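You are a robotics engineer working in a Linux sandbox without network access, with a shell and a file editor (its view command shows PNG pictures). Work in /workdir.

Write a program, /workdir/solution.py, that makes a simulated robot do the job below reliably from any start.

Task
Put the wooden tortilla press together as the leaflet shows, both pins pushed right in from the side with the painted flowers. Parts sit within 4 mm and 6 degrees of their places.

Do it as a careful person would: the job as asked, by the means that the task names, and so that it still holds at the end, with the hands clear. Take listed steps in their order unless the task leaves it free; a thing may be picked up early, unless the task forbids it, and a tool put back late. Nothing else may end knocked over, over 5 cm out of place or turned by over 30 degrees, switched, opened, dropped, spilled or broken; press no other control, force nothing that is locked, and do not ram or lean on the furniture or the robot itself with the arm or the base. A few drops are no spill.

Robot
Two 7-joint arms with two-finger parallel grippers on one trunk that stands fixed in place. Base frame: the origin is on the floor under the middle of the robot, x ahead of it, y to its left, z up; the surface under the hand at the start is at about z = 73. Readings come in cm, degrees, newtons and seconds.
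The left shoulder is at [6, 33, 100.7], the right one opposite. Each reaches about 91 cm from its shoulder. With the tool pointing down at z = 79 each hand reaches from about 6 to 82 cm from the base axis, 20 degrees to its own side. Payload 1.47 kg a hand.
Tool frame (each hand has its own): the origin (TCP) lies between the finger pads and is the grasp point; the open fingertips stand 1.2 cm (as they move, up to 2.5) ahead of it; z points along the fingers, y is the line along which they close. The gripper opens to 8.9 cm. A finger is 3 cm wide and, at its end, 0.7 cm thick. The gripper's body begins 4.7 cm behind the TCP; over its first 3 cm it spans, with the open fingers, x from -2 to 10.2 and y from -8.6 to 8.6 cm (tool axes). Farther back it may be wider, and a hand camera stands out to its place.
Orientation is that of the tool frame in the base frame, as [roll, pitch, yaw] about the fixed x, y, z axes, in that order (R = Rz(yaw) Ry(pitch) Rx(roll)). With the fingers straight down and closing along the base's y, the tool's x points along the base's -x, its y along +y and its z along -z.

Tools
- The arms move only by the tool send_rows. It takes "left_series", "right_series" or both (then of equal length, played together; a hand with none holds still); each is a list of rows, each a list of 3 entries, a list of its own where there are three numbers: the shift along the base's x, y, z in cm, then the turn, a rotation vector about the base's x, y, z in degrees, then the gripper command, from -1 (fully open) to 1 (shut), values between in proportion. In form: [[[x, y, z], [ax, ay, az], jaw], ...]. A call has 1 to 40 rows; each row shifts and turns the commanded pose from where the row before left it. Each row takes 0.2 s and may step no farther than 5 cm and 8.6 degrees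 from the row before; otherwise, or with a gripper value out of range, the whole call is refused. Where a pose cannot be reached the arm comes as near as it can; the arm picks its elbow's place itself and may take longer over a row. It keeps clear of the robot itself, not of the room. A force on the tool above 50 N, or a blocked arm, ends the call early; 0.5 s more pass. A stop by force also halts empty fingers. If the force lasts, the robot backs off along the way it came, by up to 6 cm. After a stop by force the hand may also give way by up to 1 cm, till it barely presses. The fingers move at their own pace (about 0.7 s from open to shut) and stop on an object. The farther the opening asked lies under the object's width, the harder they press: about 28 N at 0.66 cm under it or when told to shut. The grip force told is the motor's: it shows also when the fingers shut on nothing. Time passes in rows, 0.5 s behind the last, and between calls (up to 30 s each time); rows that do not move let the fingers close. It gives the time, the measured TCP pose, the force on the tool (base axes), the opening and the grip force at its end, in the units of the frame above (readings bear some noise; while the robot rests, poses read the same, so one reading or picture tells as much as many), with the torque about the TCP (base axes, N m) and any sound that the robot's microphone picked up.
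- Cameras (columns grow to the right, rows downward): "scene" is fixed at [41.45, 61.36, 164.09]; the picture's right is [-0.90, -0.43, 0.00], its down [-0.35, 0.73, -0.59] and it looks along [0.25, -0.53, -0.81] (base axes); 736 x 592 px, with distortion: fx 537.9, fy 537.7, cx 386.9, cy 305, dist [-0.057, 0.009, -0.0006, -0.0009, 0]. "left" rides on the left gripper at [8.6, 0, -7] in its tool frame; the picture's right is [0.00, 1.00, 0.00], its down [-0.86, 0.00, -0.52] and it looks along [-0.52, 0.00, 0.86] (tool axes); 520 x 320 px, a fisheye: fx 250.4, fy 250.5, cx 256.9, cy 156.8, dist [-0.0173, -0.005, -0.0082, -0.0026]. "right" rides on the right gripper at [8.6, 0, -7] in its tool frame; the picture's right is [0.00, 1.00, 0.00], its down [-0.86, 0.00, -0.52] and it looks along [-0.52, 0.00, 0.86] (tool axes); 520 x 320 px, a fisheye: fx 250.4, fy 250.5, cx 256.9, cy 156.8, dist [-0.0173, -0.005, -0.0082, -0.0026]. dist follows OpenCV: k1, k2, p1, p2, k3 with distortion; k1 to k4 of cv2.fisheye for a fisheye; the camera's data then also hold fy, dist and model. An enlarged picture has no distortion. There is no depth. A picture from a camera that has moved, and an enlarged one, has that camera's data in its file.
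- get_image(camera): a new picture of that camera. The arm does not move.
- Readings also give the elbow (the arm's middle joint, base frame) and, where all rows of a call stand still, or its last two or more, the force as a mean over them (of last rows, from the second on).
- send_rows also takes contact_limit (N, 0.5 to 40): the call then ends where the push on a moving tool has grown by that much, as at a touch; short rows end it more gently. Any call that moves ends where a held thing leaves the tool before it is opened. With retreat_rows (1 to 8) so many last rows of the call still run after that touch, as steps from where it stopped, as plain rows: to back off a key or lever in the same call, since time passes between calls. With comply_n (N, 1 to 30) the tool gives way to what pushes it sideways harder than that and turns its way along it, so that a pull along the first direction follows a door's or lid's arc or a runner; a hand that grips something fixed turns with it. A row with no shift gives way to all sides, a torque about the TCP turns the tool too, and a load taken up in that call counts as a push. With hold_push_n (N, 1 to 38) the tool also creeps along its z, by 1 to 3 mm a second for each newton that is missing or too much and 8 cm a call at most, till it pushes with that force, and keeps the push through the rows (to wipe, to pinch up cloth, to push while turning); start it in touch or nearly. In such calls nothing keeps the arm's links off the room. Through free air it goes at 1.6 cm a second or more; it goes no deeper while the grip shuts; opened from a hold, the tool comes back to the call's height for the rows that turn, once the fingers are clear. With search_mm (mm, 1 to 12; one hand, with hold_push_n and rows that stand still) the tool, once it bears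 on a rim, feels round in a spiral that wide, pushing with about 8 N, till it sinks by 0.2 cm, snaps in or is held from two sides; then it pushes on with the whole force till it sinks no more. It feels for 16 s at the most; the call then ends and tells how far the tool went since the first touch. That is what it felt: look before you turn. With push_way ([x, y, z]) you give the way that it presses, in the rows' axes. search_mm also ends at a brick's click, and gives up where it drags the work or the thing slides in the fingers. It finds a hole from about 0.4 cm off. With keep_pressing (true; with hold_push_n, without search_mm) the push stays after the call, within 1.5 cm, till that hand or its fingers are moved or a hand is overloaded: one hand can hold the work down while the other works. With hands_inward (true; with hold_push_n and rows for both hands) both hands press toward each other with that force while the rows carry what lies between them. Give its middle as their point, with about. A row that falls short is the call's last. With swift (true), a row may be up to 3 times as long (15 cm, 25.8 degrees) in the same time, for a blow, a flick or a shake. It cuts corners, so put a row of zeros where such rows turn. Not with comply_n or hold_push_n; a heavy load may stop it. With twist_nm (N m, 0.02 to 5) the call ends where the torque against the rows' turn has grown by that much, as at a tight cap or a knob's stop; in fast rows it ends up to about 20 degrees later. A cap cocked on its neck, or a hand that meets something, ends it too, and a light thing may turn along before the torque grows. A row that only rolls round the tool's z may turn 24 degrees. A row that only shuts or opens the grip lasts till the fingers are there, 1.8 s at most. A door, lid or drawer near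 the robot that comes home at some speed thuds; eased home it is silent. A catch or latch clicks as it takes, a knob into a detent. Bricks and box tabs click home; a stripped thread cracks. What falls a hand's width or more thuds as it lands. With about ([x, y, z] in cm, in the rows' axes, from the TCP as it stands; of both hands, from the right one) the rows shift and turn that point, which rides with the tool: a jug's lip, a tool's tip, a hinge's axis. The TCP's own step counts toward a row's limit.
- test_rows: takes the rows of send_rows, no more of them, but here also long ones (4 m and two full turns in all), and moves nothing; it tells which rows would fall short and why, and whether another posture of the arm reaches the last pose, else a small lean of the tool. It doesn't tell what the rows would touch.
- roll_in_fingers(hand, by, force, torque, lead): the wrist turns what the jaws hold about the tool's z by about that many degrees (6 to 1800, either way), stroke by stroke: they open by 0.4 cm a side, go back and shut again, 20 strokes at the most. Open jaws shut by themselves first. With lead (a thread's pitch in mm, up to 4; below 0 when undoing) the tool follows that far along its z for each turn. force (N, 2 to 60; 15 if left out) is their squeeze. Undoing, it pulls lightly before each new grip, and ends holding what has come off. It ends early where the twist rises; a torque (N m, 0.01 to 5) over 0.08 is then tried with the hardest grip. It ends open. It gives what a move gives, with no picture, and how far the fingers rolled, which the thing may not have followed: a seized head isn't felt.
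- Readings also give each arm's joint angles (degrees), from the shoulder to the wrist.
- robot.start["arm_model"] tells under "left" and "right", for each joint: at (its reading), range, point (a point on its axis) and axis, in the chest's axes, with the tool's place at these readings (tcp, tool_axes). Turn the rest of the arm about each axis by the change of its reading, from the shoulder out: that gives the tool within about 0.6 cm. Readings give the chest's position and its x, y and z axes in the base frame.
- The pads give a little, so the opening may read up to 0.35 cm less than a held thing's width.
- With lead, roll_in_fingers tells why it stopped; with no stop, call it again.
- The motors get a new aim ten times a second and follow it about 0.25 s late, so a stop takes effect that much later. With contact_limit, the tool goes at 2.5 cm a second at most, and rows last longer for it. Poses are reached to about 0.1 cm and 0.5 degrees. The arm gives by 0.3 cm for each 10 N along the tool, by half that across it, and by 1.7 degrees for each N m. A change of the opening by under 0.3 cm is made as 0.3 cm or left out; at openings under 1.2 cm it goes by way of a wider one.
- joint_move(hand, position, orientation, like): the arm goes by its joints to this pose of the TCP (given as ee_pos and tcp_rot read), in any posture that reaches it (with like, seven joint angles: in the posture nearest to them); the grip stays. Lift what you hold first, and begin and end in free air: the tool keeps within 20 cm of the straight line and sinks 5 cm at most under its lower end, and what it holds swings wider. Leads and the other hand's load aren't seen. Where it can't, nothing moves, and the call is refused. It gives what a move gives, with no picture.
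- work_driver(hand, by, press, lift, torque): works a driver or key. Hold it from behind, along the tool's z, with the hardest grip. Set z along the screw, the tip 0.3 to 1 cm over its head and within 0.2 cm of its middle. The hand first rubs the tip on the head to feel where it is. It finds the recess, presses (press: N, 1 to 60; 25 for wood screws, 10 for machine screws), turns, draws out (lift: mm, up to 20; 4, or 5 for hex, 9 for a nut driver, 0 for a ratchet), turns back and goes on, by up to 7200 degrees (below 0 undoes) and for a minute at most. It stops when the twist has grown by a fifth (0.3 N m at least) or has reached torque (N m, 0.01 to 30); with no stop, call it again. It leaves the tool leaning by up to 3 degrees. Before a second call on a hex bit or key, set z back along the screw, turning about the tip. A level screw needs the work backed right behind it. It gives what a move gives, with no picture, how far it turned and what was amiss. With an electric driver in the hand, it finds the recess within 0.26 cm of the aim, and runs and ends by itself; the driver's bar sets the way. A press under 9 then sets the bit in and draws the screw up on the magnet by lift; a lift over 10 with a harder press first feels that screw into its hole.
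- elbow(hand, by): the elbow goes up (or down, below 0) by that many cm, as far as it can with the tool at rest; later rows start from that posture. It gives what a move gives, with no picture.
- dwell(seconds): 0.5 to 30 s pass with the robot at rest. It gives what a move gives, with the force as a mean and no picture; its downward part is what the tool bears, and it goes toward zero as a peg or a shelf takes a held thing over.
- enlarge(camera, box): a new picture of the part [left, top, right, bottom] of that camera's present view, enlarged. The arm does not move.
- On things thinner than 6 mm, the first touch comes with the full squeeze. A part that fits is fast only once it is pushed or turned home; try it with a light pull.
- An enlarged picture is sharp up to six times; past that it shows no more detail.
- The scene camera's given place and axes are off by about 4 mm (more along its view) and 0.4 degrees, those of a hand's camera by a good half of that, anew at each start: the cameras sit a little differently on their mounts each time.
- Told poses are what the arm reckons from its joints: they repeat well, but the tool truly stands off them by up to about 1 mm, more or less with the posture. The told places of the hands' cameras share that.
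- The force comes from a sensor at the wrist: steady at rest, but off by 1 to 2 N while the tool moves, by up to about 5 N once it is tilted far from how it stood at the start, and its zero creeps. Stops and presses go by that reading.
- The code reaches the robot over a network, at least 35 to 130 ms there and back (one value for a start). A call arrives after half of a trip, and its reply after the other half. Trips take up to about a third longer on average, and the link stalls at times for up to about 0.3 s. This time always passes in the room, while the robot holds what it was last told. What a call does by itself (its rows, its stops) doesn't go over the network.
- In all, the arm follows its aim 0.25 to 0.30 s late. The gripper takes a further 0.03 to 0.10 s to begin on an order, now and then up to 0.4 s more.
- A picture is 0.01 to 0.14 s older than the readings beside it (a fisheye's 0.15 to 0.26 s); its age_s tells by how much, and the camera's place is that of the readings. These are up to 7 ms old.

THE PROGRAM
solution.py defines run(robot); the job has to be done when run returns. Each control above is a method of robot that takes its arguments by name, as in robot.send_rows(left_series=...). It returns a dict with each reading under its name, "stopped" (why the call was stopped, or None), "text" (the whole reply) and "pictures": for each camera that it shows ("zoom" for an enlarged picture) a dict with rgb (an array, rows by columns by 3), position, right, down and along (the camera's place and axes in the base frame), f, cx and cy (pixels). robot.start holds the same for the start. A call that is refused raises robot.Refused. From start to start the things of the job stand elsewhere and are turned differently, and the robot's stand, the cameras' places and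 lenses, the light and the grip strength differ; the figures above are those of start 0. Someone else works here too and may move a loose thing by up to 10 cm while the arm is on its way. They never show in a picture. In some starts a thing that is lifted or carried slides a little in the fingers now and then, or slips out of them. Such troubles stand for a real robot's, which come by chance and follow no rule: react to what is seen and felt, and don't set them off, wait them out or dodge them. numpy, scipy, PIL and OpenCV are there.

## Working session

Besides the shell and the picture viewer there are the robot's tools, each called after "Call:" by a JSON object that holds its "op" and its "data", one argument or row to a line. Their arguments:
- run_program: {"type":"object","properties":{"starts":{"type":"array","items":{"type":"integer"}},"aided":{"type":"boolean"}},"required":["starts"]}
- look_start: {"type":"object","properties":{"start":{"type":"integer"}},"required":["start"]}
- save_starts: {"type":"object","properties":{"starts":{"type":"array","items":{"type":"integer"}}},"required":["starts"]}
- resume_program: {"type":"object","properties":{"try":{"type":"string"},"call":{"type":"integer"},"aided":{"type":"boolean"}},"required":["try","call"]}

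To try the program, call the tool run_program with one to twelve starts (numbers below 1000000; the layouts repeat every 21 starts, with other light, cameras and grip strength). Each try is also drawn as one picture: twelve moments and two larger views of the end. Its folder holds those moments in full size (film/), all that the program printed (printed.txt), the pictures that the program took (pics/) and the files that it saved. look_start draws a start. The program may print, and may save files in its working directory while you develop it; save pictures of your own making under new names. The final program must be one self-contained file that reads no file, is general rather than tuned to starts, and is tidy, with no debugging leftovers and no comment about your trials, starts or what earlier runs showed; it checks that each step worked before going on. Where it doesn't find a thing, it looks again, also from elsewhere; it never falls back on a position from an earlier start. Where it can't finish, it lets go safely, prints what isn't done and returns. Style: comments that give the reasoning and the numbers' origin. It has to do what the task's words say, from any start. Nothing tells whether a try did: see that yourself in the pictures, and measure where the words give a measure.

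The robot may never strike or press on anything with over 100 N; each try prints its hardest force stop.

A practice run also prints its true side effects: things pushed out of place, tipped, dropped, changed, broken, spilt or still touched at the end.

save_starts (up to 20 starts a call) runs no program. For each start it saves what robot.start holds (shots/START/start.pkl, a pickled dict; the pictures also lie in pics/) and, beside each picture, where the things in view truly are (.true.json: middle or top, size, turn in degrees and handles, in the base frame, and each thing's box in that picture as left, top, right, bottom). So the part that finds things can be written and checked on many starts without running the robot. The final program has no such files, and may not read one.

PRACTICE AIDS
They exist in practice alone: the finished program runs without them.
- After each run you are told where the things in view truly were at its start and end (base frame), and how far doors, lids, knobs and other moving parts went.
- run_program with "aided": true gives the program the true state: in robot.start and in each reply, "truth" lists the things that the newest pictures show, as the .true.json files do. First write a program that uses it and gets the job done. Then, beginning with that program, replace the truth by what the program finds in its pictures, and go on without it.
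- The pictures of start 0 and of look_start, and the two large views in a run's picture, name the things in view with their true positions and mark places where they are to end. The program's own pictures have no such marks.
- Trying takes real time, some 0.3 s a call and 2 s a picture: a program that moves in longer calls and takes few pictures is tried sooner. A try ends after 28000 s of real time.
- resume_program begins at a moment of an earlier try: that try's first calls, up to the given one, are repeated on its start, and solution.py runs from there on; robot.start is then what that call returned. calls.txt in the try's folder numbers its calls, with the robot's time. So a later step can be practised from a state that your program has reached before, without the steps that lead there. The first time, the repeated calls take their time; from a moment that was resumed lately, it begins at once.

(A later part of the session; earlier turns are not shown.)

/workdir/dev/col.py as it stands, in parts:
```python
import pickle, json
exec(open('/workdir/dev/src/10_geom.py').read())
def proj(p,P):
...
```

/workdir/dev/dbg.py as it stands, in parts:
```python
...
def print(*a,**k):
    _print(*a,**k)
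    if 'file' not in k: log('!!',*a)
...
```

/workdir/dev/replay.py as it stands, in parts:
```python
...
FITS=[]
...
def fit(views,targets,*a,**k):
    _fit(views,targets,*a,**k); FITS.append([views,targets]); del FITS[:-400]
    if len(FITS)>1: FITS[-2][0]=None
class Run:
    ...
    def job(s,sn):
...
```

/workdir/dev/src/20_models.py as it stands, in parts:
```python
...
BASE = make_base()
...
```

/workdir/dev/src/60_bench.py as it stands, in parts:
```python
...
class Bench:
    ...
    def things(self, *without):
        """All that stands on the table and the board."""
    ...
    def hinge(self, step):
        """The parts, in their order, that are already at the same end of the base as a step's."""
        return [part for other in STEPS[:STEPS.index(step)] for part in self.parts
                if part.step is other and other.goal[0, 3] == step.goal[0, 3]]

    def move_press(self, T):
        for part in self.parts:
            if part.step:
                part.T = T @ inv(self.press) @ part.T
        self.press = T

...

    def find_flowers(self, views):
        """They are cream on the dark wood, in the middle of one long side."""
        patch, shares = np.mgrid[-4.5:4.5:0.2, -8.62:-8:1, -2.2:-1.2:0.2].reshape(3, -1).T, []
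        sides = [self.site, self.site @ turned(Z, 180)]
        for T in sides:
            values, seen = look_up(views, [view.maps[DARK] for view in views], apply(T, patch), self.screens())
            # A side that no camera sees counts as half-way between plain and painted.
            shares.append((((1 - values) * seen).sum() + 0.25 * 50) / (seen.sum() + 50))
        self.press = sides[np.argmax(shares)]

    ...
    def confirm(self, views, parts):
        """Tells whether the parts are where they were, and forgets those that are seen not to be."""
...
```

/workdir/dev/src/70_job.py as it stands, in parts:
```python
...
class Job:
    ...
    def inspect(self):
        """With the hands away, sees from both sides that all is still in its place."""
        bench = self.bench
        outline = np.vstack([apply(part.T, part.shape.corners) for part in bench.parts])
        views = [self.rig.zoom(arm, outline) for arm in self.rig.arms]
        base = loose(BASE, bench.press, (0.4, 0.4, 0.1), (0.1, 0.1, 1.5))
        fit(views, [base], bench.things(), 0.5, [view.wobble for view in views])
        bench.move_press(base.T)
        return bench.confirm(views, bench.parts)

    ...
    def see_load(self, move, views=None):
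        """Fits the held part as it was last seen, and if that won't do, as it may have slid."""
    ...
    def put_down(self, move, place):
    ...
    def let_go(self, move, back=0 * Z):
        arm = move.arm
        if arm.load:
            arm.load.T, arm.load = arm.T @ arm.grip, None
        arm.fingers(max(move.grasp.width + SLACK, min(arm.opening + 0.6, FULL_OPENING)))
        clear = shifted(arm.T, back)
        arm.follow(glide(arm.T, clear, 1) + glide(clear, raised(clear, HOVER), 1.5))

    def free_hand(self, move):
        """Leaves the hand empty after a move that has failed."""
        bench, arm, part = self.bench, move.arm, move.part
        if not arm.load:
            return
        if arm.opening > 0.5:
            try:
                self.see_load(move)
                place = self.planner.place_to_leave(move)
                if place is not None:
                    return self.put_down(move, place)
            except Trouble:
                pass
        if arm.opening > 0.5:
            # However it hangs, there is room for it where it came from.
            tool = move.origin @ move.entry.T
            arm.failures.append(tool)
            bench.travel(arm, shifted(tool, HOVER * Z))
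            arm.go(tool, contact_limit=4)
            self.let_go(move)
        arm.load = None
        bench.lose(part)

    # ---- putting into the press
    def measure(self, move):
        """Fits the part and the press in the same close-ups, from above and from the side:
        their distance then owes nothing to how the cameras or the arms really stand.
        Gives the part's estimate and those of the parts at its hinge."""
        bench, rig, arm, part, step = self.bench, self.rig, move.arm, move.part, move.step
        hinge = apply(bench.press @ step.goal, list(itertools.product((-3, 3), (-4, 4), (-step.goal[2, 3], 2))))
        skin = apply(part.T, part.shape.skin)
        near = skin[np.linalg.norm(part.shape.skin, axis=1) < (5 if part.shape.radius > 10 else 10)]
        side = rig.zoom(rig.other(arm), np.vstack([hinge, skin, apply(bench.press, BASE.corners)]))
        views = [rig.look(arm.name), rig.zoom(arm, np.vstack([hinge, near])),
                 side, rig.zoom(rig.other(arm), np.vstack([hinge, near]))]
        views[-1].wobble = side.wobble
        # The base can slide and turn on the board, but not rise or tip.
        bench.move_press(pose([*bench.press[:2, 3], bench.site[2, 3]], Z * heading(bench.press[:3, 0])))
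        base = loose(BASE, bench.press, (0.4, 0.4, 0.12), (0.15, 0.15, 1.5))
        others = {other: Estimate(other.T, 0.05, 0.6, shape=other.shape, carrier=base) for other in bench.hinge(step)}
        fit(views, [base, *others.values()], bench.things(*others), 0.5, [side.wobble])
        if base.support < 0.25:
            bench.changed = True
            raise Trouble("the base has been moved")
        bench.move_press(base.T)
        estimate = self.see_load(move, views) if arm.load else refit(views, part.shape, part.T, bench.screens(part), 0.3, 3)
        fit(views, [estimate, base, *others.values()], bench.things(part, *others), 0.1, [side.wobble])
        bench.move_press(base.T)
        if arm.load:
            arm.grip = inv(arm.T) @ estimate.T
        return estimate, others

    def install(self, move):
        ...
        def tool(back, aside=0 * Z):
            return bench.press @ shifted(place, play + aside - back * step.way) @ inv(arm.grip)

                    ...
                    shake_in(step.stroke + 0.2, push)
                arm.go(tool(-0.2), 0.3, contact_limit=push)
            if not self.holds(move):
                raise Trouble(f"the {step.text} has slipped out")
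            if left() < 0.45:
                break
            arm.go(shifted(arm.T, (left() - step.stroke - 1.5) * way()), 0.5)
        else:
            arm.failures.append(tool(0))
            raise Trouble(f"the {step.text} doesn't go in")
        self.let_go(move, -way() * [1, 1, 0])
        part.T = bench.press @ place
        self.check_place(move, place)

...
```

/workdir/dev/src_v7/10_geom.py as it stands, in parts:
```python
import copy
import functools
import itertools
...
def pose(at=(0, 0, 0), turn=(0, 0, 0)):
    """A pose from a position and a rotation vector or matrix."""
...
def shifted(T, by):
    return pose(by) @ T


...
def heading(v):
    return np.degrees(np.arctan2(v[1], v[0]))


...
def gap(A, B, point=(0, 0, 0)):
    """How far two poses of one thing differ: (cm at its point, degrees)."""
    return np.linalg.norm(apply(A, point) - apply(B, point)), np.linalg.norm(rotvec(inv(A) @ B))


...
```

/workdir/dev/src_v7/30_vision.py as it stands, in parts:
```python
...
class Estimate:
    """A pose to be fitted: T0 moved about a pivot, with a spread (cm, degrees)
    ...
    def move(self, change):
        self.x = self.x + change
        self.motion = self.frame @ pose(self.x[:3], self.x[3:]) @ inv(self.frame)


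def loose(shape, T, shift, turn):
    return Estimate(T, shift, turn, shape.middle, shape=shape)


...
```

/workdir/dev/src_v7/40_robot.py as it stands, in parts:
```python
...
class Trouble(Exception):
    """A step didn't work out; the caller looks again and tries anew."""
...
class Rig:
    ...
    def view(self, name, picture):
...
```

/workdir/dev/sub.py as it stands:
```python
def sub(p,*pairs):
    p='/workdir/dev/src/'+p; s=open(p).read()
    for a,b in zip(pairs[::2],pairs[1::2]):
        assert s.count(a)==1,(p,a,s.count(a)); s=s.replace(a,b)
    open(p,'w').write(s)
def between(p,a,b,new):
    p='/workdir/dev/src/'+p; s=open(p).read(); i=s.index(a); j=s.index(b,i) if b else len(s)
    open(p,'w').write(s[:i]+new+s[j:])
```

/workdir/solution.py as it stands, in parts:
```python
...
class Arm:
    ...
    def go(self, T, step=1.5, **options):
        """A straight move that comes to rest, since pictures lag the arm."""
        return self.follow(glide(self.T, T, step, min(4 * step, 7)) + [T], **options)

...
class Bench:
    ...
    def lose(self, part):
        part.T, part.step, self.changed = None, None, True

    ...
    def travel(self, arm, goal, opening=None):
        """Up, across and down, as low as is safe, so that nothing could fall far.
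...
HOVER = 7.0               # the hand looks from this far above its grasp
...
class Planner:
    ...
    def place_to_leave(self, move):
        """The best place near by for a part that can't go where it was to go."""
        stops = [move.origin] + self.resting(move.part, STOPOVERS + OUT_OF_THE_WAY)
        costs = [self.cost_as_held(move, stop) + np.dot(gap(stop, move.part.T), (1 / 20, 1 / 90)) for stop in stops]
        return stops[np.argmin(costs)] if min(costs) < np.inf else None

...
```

Call:
{"op": "run_program", "data": {
  "starts": [6,11,17],
  "aided": true
}}

```text
start 6: the program ran to its end; ended at 692 s after 447 calls; force stops 0; side effects: none; picture: runs/028_start6/film.png
truly, at the start (base frame, cm): short post middle [63.7, -18.7, 77.6], turned -69.0 degrees; short post middle [63.0, -36.3, 77.6], turned 100.0 degrees; tall post middle [69.6, -35.4, 79.0], turned -102.0 degrees; tall post middle [78.3, -13.5, 79.0], turned -119.0 degrees; wooden press plate middle [63.6, 31.3, 76.3], turned 140.0 degrees; wooden press lever middle [49.7, -0.9, 75.2], turned -107.0 degrees; press pin middle [54.1, -20.3, 75.6], turned -90.0 degrees; press pin middle [54.1, -27.3, 75.6], turned -90.0 degrees; wooden press base middle [65.7, -0.2, 75.6], turned -90.0 degrees; press board middle [63.7, -0.2, 74.3], turned -90.0 degrees
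truly, at the end (base frame, cm): short post middle [69.1, 13.0, 78.5], turned -93.0 degrees; short post middle [64.2, 13.3, 78.5], turned -93.0 degrees; tall post middle [67.9, -9.6, 79.9], turned -93.0 degrees; tall post middle [62.8, -9.2, 79.9], turned -94.0 degrees; wooden press plate middle [66.2, 4.2, 79.7], turned -93.0 degrees; wooden press lever middle [66.2, 4.0, 83.4], turned -93.0 degrees; press pin middle [66.1, 13.2, 80.6], turned -93.0 degrees; press pin middle [64.7, -9.4, 83.3], turned -94.0 degrees; coconut bar middle [39.0, 69.1, 73.9], turned -175.0 degrees; milk fudge middle [53.0, 70.1, 73.9], turned 176.0 degrees
truly, parts that move: pink gift box right inner wall turns from 90 (shut) to 0 (open) degrees: 0 at the start, 0 to 0 on the way, 0 at the end
Trying again: the far short post doesn't go in.
The press is together.

start 11: the program ran to its end; ended at 559 s after 352 calls; force stops 1, the hardest at 62 N; side effects: none; picture: runs/028_start11/film.png
truly, at the start (base frame, cm): short post middle [77.4, 3.7, 77.6], turned 15.0 degrees; short post middle [66.9, -34.1, 77.6], turned -165.0 degrees; tall post middle [75.6, -30.2, 79.0], turned -38.0 degrees; tall post middle [72.2, -22.5, 79.0], turned 148.0 degrees; wooden press plate middle [67.0, 28.1, 76.3], turned 76.0 degrees; wooden press lever middle [51.1, -2.6, 75.2], turned -90.0 degrees; press pin middle [54.1, -20.3, 75.6], turned -90.0 degrees; press pin middle [54.1, -27.3, 75.6], turned -90.0 degrees; wooden press base middle [65.7, -0.2, 75.6], turned -90.0 degrees; press board middle [63.7, -0.2, 74.3], turned -90.0 degrees
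truly, at the end (base frame, cm): short post middle [69.5, 9.2, 78.5], turned -90.0 degrees; short post middle [64.4, 9.2, 78.6], turned -90.0 degrees; tall post middle [64.4, -13.4, 79.9], turned 90.0 degrees; tall post middle [69.5, -13.4, 79.9], turned -90.0 degrees; wooden press plate middle [66.9, 0.1, 79.7], turned -89.0 degrees; wooden press lever middle [67.0, 0.1, 83.4], turned -90.0 degrees; press pin middle [66.3, -13.3, 83.3], turned -90.0 degrees; press pin middle [66.3, 9.1, 80.7], turned 84.0 degrees; coconut bar middle [39.0, 69.1, 73.9], turned -175.0 degrees; milk fudge middle [53.0, 70.1, 73.9], turned 176.0 degrees; pink gift box right inner wall middle [42.0, 76.8, 73.1], turned to 0.0 degrees (shut 90.0, open 0.0); pink gift box right wall top middle [42.0, 79.6, 73.1], turned to 0.0 degrees (shut 90.0, open 0.0)
truly, parts that move: pink gift box right inner wall turns from 90 (shut) to 0 (open) degrees: 0 at the start, 0 to 0 on the way, 0 at the end; pink gift box right wall top turns from 90 (shut) to 0 (open) degrees: 0 at the start, 0 to 0 on the way, 0 at the end
The press is together.

start 17: the program ran to its end; ended at 600 s after 369 calls; force stops 0; side effects: none; picture: runs/028_start17/film.png
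truly, at the start (base frame, cm): short post middle [79.1, -6.6, 77.6], turned -52.0 degrees; short post middle [71.8, -29.3, 77.6], turned -128.0 degrees; tall post middle [66.9, -32.3, 79.0], turned 33.0 degrees; tall post middle [75.2, -20.2, 79.0], turned -90.0 degrees; wooden press plate middle [66.9, 32.4, 76.3], turned 118.0 degrees; wooden press lever middle [43.9, 7.1, 74.8], turned 83.0 degrees; press pin middle [54.1, -20.3, 75.6], turned -90.0 degrees; press pin middle [54.1, -27.3, 75.6], turned -90.0 degrees; wooden press base middle [65.7, -0.2, 75.6], turned -90.0 degrees; press board middle [63.7, -0.2, 74.3], turned -90.0 degrees
truly, at the end (base frame, cm): short post middle [66.9, 10.0, 78.5], turned -85.0 degrees; short post middle [61.9, 9.5, 78.5], turned -85.0 degrees; tall post middle [69.1, -12.5, 79.9], turned -84.0 degrees; tall post middle [64.0, -13.0, 79.9], turned -85.0 degrees; wooden press plate middle [65.3, 0.9, 79.7], turned -85.0 degrees; wooden press lever middle [65.3, 0.7, 83.4], turned -84.0 degrees; press pin middle [63.8, 9.8, 80.6], turned -85.0 degrees; press pin middle [65.9, -12.7, 83.3], turned -85.0 degrees; coconut bar middle [39.0, 69.1, 73.9], turned -175.0 degrees; milk fudge middle [53.0, 70.1, 73.9], turned 176.0 degrees
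truly, parts that move: pink gift box right inner wall turns from 90 (shut) to 0 (open) degrees: 0 at the start, 0 to 0 on the way, 0 at the end
The press is together.
```

```bash
cd /workdir; python3 dev/sumry.py runs/028_start11 runs/028_start6 runs/028_start17 | cut -c1-170; grep -n "STOP" runs/028_start11/log.txt | grep -v "as much as was asked" | cut -c1-420
```

```text
##### runs/028_start11
== survey 1  | m0 sup 1.00 b1.00 F0 c0  
far short p sh l  1.5 w1.8 f 30 | m3 sup 0.90 b0.64 F3 c0   off0.08/0.4
near short  sh r  1.2 w1.8 f 10 | m0 sup 1.00 b1.00 F30 c1  
== SHOVED BA | m5 sup 0.72 b0.41 F4 c0 S(0.6,1.0,2)S(0.7,0.6,2)  off0.05/0.2
plate       pl l  0.5 w3.0 f  5 | m3 sup 0.62 b0.47 F5 c0   off0.05/0.2
plate's pin pi r  1.7 w2.3 f  0 | m4 sup 0.76 b0.49 F2 c0 S(-0.2,0.0,3)S(-0.2,-0.0,3)S(-0.2,-0.0,3)  off0.11/11.9
far tall po ta r  0.1 w1.8 f 10 | m0 sup 1.00 b1.00 F2 c2  
== SHOVED BA | m4 sup 0.90 b0.57 F4 c0   off0.08/0.5
near tall p ta r  0.3 w1.8 f 10 | m3 sup 0.92 b0.59 F4 c0   off0.06/0.4
lever       le r  0.6 w3.0 f  0 | m3 sup 0.85 b0.62 F4 c0   off0.04/180.0
lever's pin pi r  1.2 w2.3 f  0 | m3 sup 0.76 b0.52 F2 c0   off0.08/0.6
##### runs/028_start6
== survey 1  | m0 sup 1.00 b1.00 F0 c0  
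far short p sh l  1.4 w1.8 f 20 | m0 sup 1.00 b1.00 F28 c1  
== SHOVED BA | m12 sup 0.80 b0.40 F7 c5 S(-0.8,0.6,-1)  !! Trying again: the far short post doesn't go in.
far short p sh l  0.5 w1.8 f 10 | m5 sup 0.90 b0.39 F4 c0   off0.06/0.5
near short  sh r  1.5 w1.8 f 20 | m4 sup 0.85 b0.78 F3 c0   off0.06/0.2
plate       pl l  0.2 w3.0 f  0 | m3 sup 0.67 b0.50 F5 c0   off0.03/0.3
plate's pin pi r  1.5 w2.3 f  0 | m0 sup 1.00 b1.00 F29 c1  
== SHOVED BA | m3 sup 0.81 b0.57 F1 c1   off0.07/12.0
far tall po ta r  0.1 w1.8 f 10 | m3 sup 0.90 b0.74 F4 c0   off0.05/0.6
near tall p ta r  1.6 w1.8 f 20 | m3 sup 0.92 b0.64 F5 c0   off0.01/0.1
lever       le r  0.5 w3.0 f  0 | m3 sup 0.89 b0.69 F3 c0   off0.05/179.9
lever's pin pi r  1.7 w2.3 f  0 | m3 sup 0.76 b0.56 F2 c0   off0.08/0.8
##### runs/028_start17
== survey 1  | m0 sup 1.00 b1.00 F0 c0  
far short p sh r  2.4 w3.0 f 30 | m4 sup 0.91 b0.85 F3 c0 S(-0.1,0.2,-3)  off0.07/0.5
near short  sh r  1.3 w1.8 f 20 | m0 sup 1.00 b1.00 F31 c1  
== SHOVED BA | m4 sup 0.84 b0.77 F3 c0   off0.06/0.3
plate       pl l  0.2 w3.0 f  0 | m0 sup 1.00 b1.00 F28 c1  
== SHOVED BA | m5 sup 0.63 b0.42 F4 c0 S(-0.3,0.2,3)S(-0.3,0.2,3)S(-0.3,0.2,3)  off0.07/0.2
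plate's pin pi r  1.3 w2.3 f  0 | m5 sup 0.69 b0.54 F1 c1   off0.12/0.6
far tall po ta r  0.1 w1.8 f 10 | m3 sup 0.90 b0.68 F3 c0   off0.07/0.6
near tall p ta r  1.3 w3.0 f 10 | m3 sup 0.73 b0.51 F4 c0 S(-0.4,0.1,-0)  off0.16/1.0
lever       le r  1.1 w3.0 f 16 | m4 sup 0.86 b0.62 F4 c0   off0.07/179.9
lever's pin pi r  1.7 w2.3 f  0 | m3 sup 0.77 b0.50 F1 c0   off0.10/1.2
151:   #228 t394 send_rows l n14 {'hold_push_n': 28, 'push_way': [0, 0, -1]} at [59.58  7.49 81.68] F [0.7 0.  0.5] M [-0.01  0.08  0.  ] w 0.6 J [ 13  34  14  97 -11  51 -58] STOP stops so far: 1, the hardest at 62 N | stopped in row 14 (left hand): the force on the tool passed its limit at 62 N (the readings are from after the stop); the commanded pose is now the measured one
```

```bash
cd /workdir && grep -n "SHOVED" -A62 runs/028_start6/log.txt | grep "meas\|!!\|==\|load" | head -22 | cut -c1-200; grep "SHOVED" -A8 runs/028_start1[17]/log.txt | grep "meas\|SHOV" | cut -c17-200; python3 - <<'E'
import cv2,glob
f=sorted(glob.glob('/workdir/runs/028_start6/d0*meas.jpg'))[3]; a=cv2.imread(f); print(f,a.shape); cv2.imwrite('/workdir/dev/o.png',cv2.resize(a,None,fx=.75,fy=.75,interpolation=cv2.INTER_AREA))
E
```

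```text
58:== SHOVED BASE by [-0.58  3.2   0.  ]
60-  meas d006 sup 0.80/58 base 0.46 slip [-0.79  0.05  0.64  0.15 -1.4  -0.15] off [ 0.95 -0.95  5.33  0.02 -1.51  1.84] err [-0.01 -1.15 -0.21]
62-  meas d007 sup 0.85/55 base 0.40 slip [-0.24  0.09  0.25  0.26 -0.36  0.12] off [-0.78  0.11  3.25  0.21  1.18  0.04] err [ 0.01 -0.45 -0.09]
64-  meas d008 sup 0.81/56 base 0.43 slip [-0.35  0.08  0.3   0.16 -0.53  0.11] off [-0.03  0.    3.07 -0.08 -0.28 -0.15] err [ 0.07 -0.57 -0.07]
68-  meas d009 sup 0.93/55 base 0.43 slip [-0.07  0.09  0.26  0.23 -0.04  0.04] off [-0.07  0.04  3.89 -0.19  0.42 -0.02] err [ 0.1  -0.28 -0.05]
70-  meas d010 sup 0.83/56 base 0.42 slip [-0.3   0.12  0.28  0.33 -0.39  0.06] off [ 0.1  -0.06  3.16  0.22 -0.35 -0.09] err [ 0.03 -0.53 -0.06]
72-  meas d011 sup 0.82/56 base 0.43 slip [-0.31  0.11  0.27  0.32 -0.34  0.03] off [-0.03  0.    3.09  0.1   0.2  -0.1 ] err [ 0.07 -0.55 -0.03]
76-  meas d012 sup 0.93/55 base 0.44 slip [-0.07  0.11  0.28  0.23 -0.    0.02] off [-0.06  0.01  3.91  0.01  0.04  0.38] err [ 0.1  -0.28 -0.04]
78-  meas d013 sup 0.83/55 base 0.43 slip [-0.26  0.11  0.24  0.32 -0.27  0.04] off [ 0.14  0.02  3.11 -0.16  0.27 -0.11] err [ 0.09 -0.5  -0.  ]
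80-  meas d014 sup 0.85/56 base 0.43 slip [-0.22  0.09  0.25  0.32 -0.45  0.03] off [-0.08  0.02  3.16 -0.08 -0.39 -0.05] err [ 0.09 -0.43  0.02]
84-  meas d015 sup 0.92/55 base 0.44 slip [-0.08  0.13  0.25  0.25 -0.12  0.08] off [ 0.   -0.03  3.9  -0.09  0.44 -0.09] err [ 0.05 -0.33 -0.04]
86-  meas d016 sup 0.81/56 base 0.44 slip [-0.28  0.08  0.29  0.32 -0.43  0.03] off [ 0.06  0.02  3.18 -0.05 -0.37 -0.14] err [ 0.08 -0.52 -0.07]
88-  meas d017 sup 0.82/56 base 0.43 slip [-0.29  0.1   0.26  0.32 -0.4   0.05] off [ 0.01 -0.01  3.02  0.22 -0.05  0.22] err [ 0.08 -0.48 -0.01]
92-!! Trying again: the far short post doesn't go in.
93-  load d018_load.jpg sup 0.97/26 [ 0.04  0.11  0.02  0.26  0.49 -0.08] err [ 0.14 -0.06  0.1 ]
95-  load d019_load.jpg sup 0.98/26 [ 0.    0.14 -0.    0.39  0.38 -0.12] err [ 0.14 -0.07  0.08]
102-== far short post: short post left cost 0.5 w1.8 from [65.68 -0.24 83.24] to [69.08 10.73 80.72] final tilt 10
111-  load d021_load.jpg sup 0.98/18 [-0.09 -0.01 -0.03  0.13 -0.23  0.  ] err [ 0.01 -0.02  0.  ]
114-  meas d022 sup 0.96/38 base 0.45 slip [-0.25 -0.01  0.14  0.12  0.25 -0.04] off [ 0.17  0.11  5.4  -0.07 -0.31 -0.19] err [-0.07 -0.   -0.07]
116-  meas d023 sup 0.93/37 base 0.39 slip [-0.19  0.03  0.07  0.07  0.09 -0.1 ] off [ 0.16 -0.01  3.16 -0.12 -0.2  -0.27] err [-0.09 -0.05 -0.02]
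118-  meas d024 sup 0.95/37 base 0.64 slip [-0.14  0.02  0.    0.02 -0.04 -0.06] off [ 1.58  0.01  3.1  -0.22  0.46  0.21] err [-0.09 -0.03  0.03]
120-  meas d025 sup 0.93/52 base 0.62 slip [-0.16  0.08  0.05  0.2   0.32 -0.12] off [-0.01  0.02  3.06  0.44 -0.3   0.31] err [-0.13  0.02 -0.03]
/log.txt:== SHOVED BASE by [ 0.93 -2.84  0.  ]
/log.txt-  meas d011 sup 0.75/55 base 0.41 slip [ 0.62 -0.08  1.04 -0.03  1.82 -0.08] off [-0.41 -0.26  4.36  0.41 -1.88 -0.05] err [ 0.18 -0.51 -1.05] [ 0.04 -0.09 -0.04]0.3
/log.txt-  meas d012 sup 0.72/54 base 0.61 slip [ 0.69 -0.07  0.57  0.06  1.92 -0.11] off [-0.87 -0.72  3.65 -0.12  0.04  0.43] err [ 0.12 -0.64 -0.62] [-0.02  0.    0.03]0.6
/log.txt-  meas d013 sup 0.91/44 base 0.82 slip [ 0.03 -0.06  0.08 -0.03  0.36 -0.18] off [-0.67 -0.7   3.57 -0.32  1.73 -0.23] err [ 0.13 -0.03  0.06] [-0.    0.02  0.03]0.9
/log.txt-  meas d014 sup 0.89/44 base 0.79 slip [ 0.03 -0.05 -0.01 -0.11  0.23 -0.22] off [0.01 0.05 3.14 0.17 0.23 0.42] err [0.19 0.05 0.13] [0.   0.02 0.04]1.0
/log.txt:== SHOVED BASE by [-0.77 -2.32  0.  ]
/log.txt-  meas d029 sup 0.91/60 base 0.65 slip [-0.   -0.1  -0.08  0.11  0.23 -0.03] off [-0.05  0.26  5.48 -0.01  0.11 -0.41] err [ 0.13 -0.02  0.14]
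/log.txt-  meas d030 sup 0.90/50 base 0.65 slip [-0.03 -0.1  -0.07  0.01  0.06 -0.04] off [-0.09 -0.02  3.02 -0.07  0.17  0.09] err [0.13 0.02 0.1 ]
/log.txt-  meas d031 sup 0.90/45 base 0.61 slip [-0.03 -0.05 -0.09 -0.04 -0.04 -0.09] off [ 0.07 -0.03  3.08 -0.11  0.29  0.15] err [ 0.06 -0.01  0.15]
/log.txt:== SHOVED BASE by [-0.03 -2.06  0.  ]
/log.txt-  meas d012 sup 0.84/49 base 0.81 slip [-0.02  0.04  0.1   0.02 -0.19 -0.03] off [-0.26  0.03  5.37 -0.12 -0.18  0.25] err [-0.05  0.08 -0.12] [-0.03  0.03  0.04]0.9
/log.txt-  meas d013 sup 0.90/49 base 0.81 slip [-0.1   0.05 -0.    0.05 -0.34  0.02] off [ 0.06 -0.    3.19 -0.18 -0.08 -0.35] err [-0.01  0.08 -0.07] [-0.05  0.03  0.04]0.9
/log.txt-  meas d014 sup 0.90/49 base 0.81 slip [-0.1   0.02 -0.03  0.1  -0.28  0.05] off [-0.    0.04  3.08  0.14  0.16  0.25] err [-0.03  0.05 -0.08] [-0.04  0.03  0.04]0.9
/log.txt:== SHOVED BASE by [ 0.6  -3.55  0.  ]
/log.txt-  meas d018 sup 0.63/228 base 0.42 slip [-0.28  0.09  0.23 -0.05  2.57  0.19] off [-0.47  1.46  6.21  0.14  2.33 -5.87] err [ 0.13 -0.05 -0.03] [ 0.  0. -0.]0.1 [-0.03 -0.03  
/log.txt-  meas d019 sup 0.67/246 base 0.70 slip [-0.32  0.09  0.23  0.04  2.5   0.12] off [-0.62 -0.01  3.54  0.01  0.04  0.31] err [ 0.15 -0.08 -0.  ] [-0.01  0.04  0.03]0.9 [-0.04 -
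/log.txt-  meas d020 sup 0.66/234 base 0.66 slip [-0.3   0.08  0.24  0.09  2.59  0.12] off [-0.02 -0.08  3.6   0.06 -0.    0.35] err [ 0.14 -0.09 -0.05] [-0.03  0.04  0.03]0.8 [-0.04 -
/log.txt-  meas d021 sup 0.67/231 base 0.65 slip [-0.29  0.06  0.24  0.08  2.56  0.11] off [-0.06  0.03  3.6  -0.23 -0.12 -0.15] err [ 0.06 -0.03 -0.04] [-0.02  0.04  0.03]0.7 [-0.04 -
/workdir/runs/028_start6/d009_meas.jpg (520, 2080, 3)
```

View /workdir/dev/o.png

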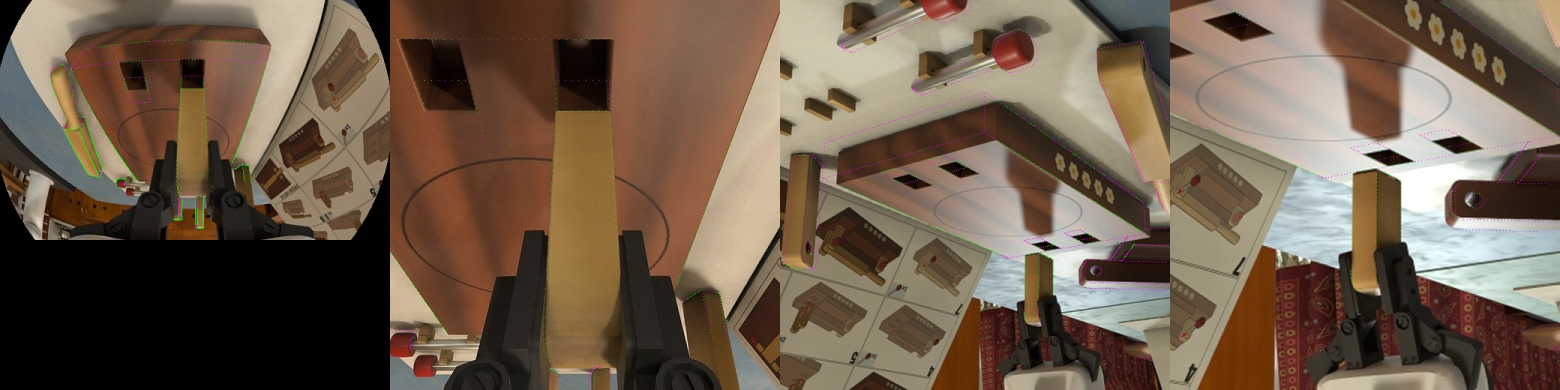

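```bash
cd /workdir && export OMP_NUM_THREADS=1 OPENBLAS_NUM_THREADS=1; python3 - <<'E'
import sys; sys.path.insert(0,'/workdir/dev')
from sub import *
sub('60_bench.py',
'''    def find_flowers(self, views):
''',
'''    def track_base(self, views, riders, wobbles):
        """Fits the base in close-ups together with parts that ride on it, and gives all their estimates."""
        def fitted(start, reach):
            # It can slide and turn on the board, but not rise or tip.
            self.move_press(pose([*start[:2, 3], self.site[2, 3]], Z * heading(start[:3, 0])))
            base = loose(BASE, self.press, (0.8 * reach, 0.8 * reach, 0.12), (0.15, 0.15, 3 * reach))
            riding = {part: Estimate(part.T, 0.05, 0.6, shape=part.shape, carrier=base) for part in riders}
            for wobble in wobbles:
                wobble.move(-wobble.x)
            fit(views, [base, *riding.values()], self.things(*riders), reach, wobbles)
            return base, riding

        # If it has been shoved, a narrow search holds on to its long sides and misses the ends.
        wide = fitted(self.press, 2.0)[0]
        base, riding = fitted(self.press, 0.5)
        if wide.support > base.support + 0.05:
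            base, riding = fitted(wide.T, 0.5)
        if base.support < 0.25:
            self.changed = True
            raise Trouble("the base has been moved")
        self.move_press(base.T)
        return base, riding

    def find_flowers(self, views):
''')
between('70_job.py',"        # The base can slide and turn on the board, but not rise or tip.\n","        estimate = self.see_load(move, views) if arm.load",
"        base, others = bench.track_base(views, bench.hinge(step), [side.wobble])\n")
between('70_job.py',"        base = loose(BASE, bench.press, (0.4, 0.4, 0.1), (0.1, 0.1, 1.5))\n","        return bench.confirm(views, bench.parts)",
"        bench.track_base(views, [], [view.wobble for view in views])\n")
sub('70_job.py','''            arm.failures.append(tool(0))
''','''            arm.failures.append(tool(0))
            bench.changed = True
''')
E
cat > dev/eb.py <<'E'
# eb.py RUN... : replays the first measure of each move; shows wide and narrow base fits
exec(open('/workdir/dev/replay.py').read())
every='-a' in sys.argv
for name in [a for a in sys.argv[1:] if a!='-a']:
    R=Run(name); last=None; o=[]
    for sn in R.snaps:
        if sn['kind']=='measure' and (every or last!='measure'):
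            j,m=R.job(sn); b=j.bench; P=b.press; del FITS[:]; t0=time.time()
            try: j.measure(m)
            except Trouble as t: o.append(str(t))
            B=[ts[0] for _,ts in FITS if ts[0].shape is BASE]
            o.append(f"{m.part.kind.name[:2]} w{B[0].support:.2f} n{B[1].support:.2f}"+(f" d{gap(B[0].T,B[1].T)[0]:.1f}" if gap(B[0].T,B[1].T)[0]>.1 else '')+(f" ->{B[2].support:.2f} MOVED {gap(P,b.press)[0]:.1f}" if len(B)>2 else ''))
        last=sn['kind']
    print(name,'; '.join(o),flush=True)
E
(timeout 550 python3 dev/eb.py 028_start6 028_start11 028_start17 027_start6 026_start8 024_start5 024_start16 > /tmp/a.txt 2>&1 & timeout 550 python3 dev/eb.py 027_start2 027_start15 026_start18 026_start4 024_start12 024_start10 021_start7 > /tmp/b.txt 2>&1; wait); cat /tmp/a.txt /tmp/b.txt
```

```text
028_start6 sh w0.60 n0.46 d1.6 ->0.60 MOVED 1.6; sh w0.68 n0.45 d1.6 ->0.68 MOVED 1.9; sh w0.89 n0.90; pl w0.50 n0.50; pi w0.60 n0.61; ta w0.79 n0.78; ta w0.73 n0.74; le w0.70 n0.71; pi w0.62 n0.61
028_start11 sh w0.65 n0.66; sh w0.81 n0.40 d1.9 ->0.81 MOVED 2.6; pl w0.48 n0.47; pi w0.50 n0.50; ta w0.64 n0.65; ta w0.65 n0.65; le w0.64 n0.64; pi w0.55 n0.54
028_start17 sh w0.92 n0.92; sh w0.81 n0.81; pl w0.50 n0.42 d0.8 ->0.50 MOVED 1.4; pi w0.53 n0.54; ta w0.78 n0.78; ta w0.62 n0.57; le w0.54 n0.62; pi w0.56 n0.55
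027_start6 sh w0.65 n0.65; sh w0.90 n0.90; pl w0.46 n0.46; pi w0.61 n0.61; pi w0.58 n0.59; ta w0.82 n0.82; ta w0.72 n0.70; le w0.70 n0.70; pi w0.62 n0.63; pi w0.64 n0.63
026_start8 sh w0.88 n0.88; sh w0.59 n0.58; pl w0.44 n0.46; pi w0.57 n0.56; the tall post has slipped out; ta w0.82 n0.83; the tall post has slipped out; ta w0.78 n0.78; ta w0.69 n0.68; ta w0.74 n0.73; le w0.66 n0.64; pi w0.55 n0.55
024_start5 the short post has slipped out; sh w0.82 n0.82; the short post has slipped out; sh w0.88 n0.88; sh w0.87 n0.87; sh w0.68 n0.68; pl w0.49 n0.50; the pin has slipped out; pi w0.58 n0.58; pi w0.57 n0.57; the tall post has slipped out; ta w0.82 n0.82; ta w0.74 n0.73; ta w0.65 n0.65; le w0.65 n0.64; pi w0.57 n0.57
024_start16 the short post has slipped out; sh w0.91 n0.91; sh w0.66 n0.66; sh w0.69 n0.68; the plate has slipped out; pl w0.73 n0.73; pl w0.51 n0.51; the pin has slipped out; pi w0.58 n0.58; pi w0.57 n0.55; ta w0.77 n0.77; ta w0.73 n0.71; the lever has slipped out; le w0.61 n0.61; le w0.50 n0.50; the pin has slipped out; pi w0.60 n0.60; pi w0.56 n0.57
027_start2 sh w0.58 n0.58; sh w0.52 n0.52; pl w0.50 n0.49; pl w0.51 n0.50; pi w0.67 n0.67; ta w0.76 n0.75; ta w0.71 n0.71; le w0.69 n0.70; pi w0.64 n0.64
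027_start15 sh w0.92 n0.92; sh w0.86 n0.87; pl w0.57 n0.57; pi w0.57 n0.57; ta w0.73 n0.75; ta w0.56 n0.56; le w0.71 n0.71; pi w0.66 n0.66; pi w0.65 n0.64
026_start18 sh w0.89 n0.89; sh w0.82 n0.81; pl w0.62 n0.61; pi w0.49 n0.49; the tall post has slipped out; ta w0.79 n0.79; the tall post has slipped out; ta w0.79 n0.79; ta w0.63 n0.63; ta w0.66 n0.66; le w0.65 n0.66; pi w0.65 n0.65
026_start4 sh w0.90 n0.90; sh w0.80 n0.80; pl w0.52 n0.51; pi w0.52 n0.52; the tall post has slipped out; ta w0.66 n0.66; the tall post has slipped out; ta w0.30 n0.30; ta w0.60 n0.61 d0.4; ta w0.61 n0.61; le w0.63 n0.64; pi w0.63 n0.63
024_start12 sh w0.69 n0.69; sh w0.87 n0.87; the plate has slipped out; pl w0.52 n0.51; pl w0.52 n0.53; the pin has slipped out; pi w0.69 n0.69; the pin has slipped out; pi w0.58 n0.58; pi w0.51 n0.52; the tall post has slipped out; ta w0.79 n0.79; the tall post has slipped out; ta w0.78 n0.78; ta w0.71 n0.70; ta w0.60 n0.60; le w0.63 n0.62; pi w0.61 n0.61
024_start10 sh w0.93 n0.93; the short post has slipped out; sh w0.79 n0.79; sh w0.88 n0.89; the plate has slipped out; pl w0.56 n0.56; pl w0.47 n0.49; pi w0.63 n0.62; ta w0.79 n0.79; ta w0.73 n0.71; the lever has slipped out; le w0.70 n0.70; le w0.65 n0.66; pi w0.58 n0.56
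021_start7 sh w0.90 n0.90; sh w0.84 n0.85; pl w0.50 n0.50; pi w0.53 n0.53; ta w0.79 n0.78; ta w0.60 n0.58 d0.1; le w0.49 n0.59; pi w0.51 n0.50
```

```bash
cd /workdir && python3 - <<'E'
import sys; sys.path.insert(0,'/workdir/dev')
from sub import *
between('70_job.py',"        if arm.opening > 0.5:\n            try:\n","        arm.load = None\n        bench.lose(part)\n",
'''        if arm.opening > 0.5:
            with contextlib.suppress(Trouble):
                self.see_load(move)
                place = self.planner.place_to_leave(move)
                if place is not None:
                    return self.put_down(move, place)
        # However it hangs, there is room for it where it came from. With no way there, it goes straight down.
        tool = move.origin @ move.entry.T
        if arm.opening > 0.5:
            arm.failures.append(tool)
            with contextlib.suppress(Trouble):
                bench.travel(arm, shifted(tool, HOVER * Z))
        if arm.opening > 0.5:
            arm.go(shifted(arm.T, (tool - arm.T)[2, 3] * Z), contact_limit=4)
            self.let_go(move)
''')
sub('10_geom.py','import copy\n','''"""Puts the wooden tortilla press together in the leaflet's order: the short posts,
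the plate, its pin, the tall posts, the lever, its pin.

1. Both hands photograph the bench from above, and the known shapes of the base
   and the parts are fitted to the edges in the pictures.
2. For each step a planner picks the hand and the grasp. Where no one grasp does
   for both taking and fitting, the part is set down on the way and taken anew.
3. The fits leave half a millimetre of play, less than the cameras' and the arms'
   own errors. So the held part is measured against the press in the same
   close-ups, from above and from the side, and only then pushed home, gently.
4. Each part is looked at in its place before the next is taken. After any
   trouble the hand is freed, the bench is looked over again, and the work goes on.
"""

import contextlib
import copy
''')
E
python3 dev/build.py dev/dbg.py; python3 -m pyflakes solution.py 2>&1 | head
```

```text
python3.13: No module named pyflakes
```

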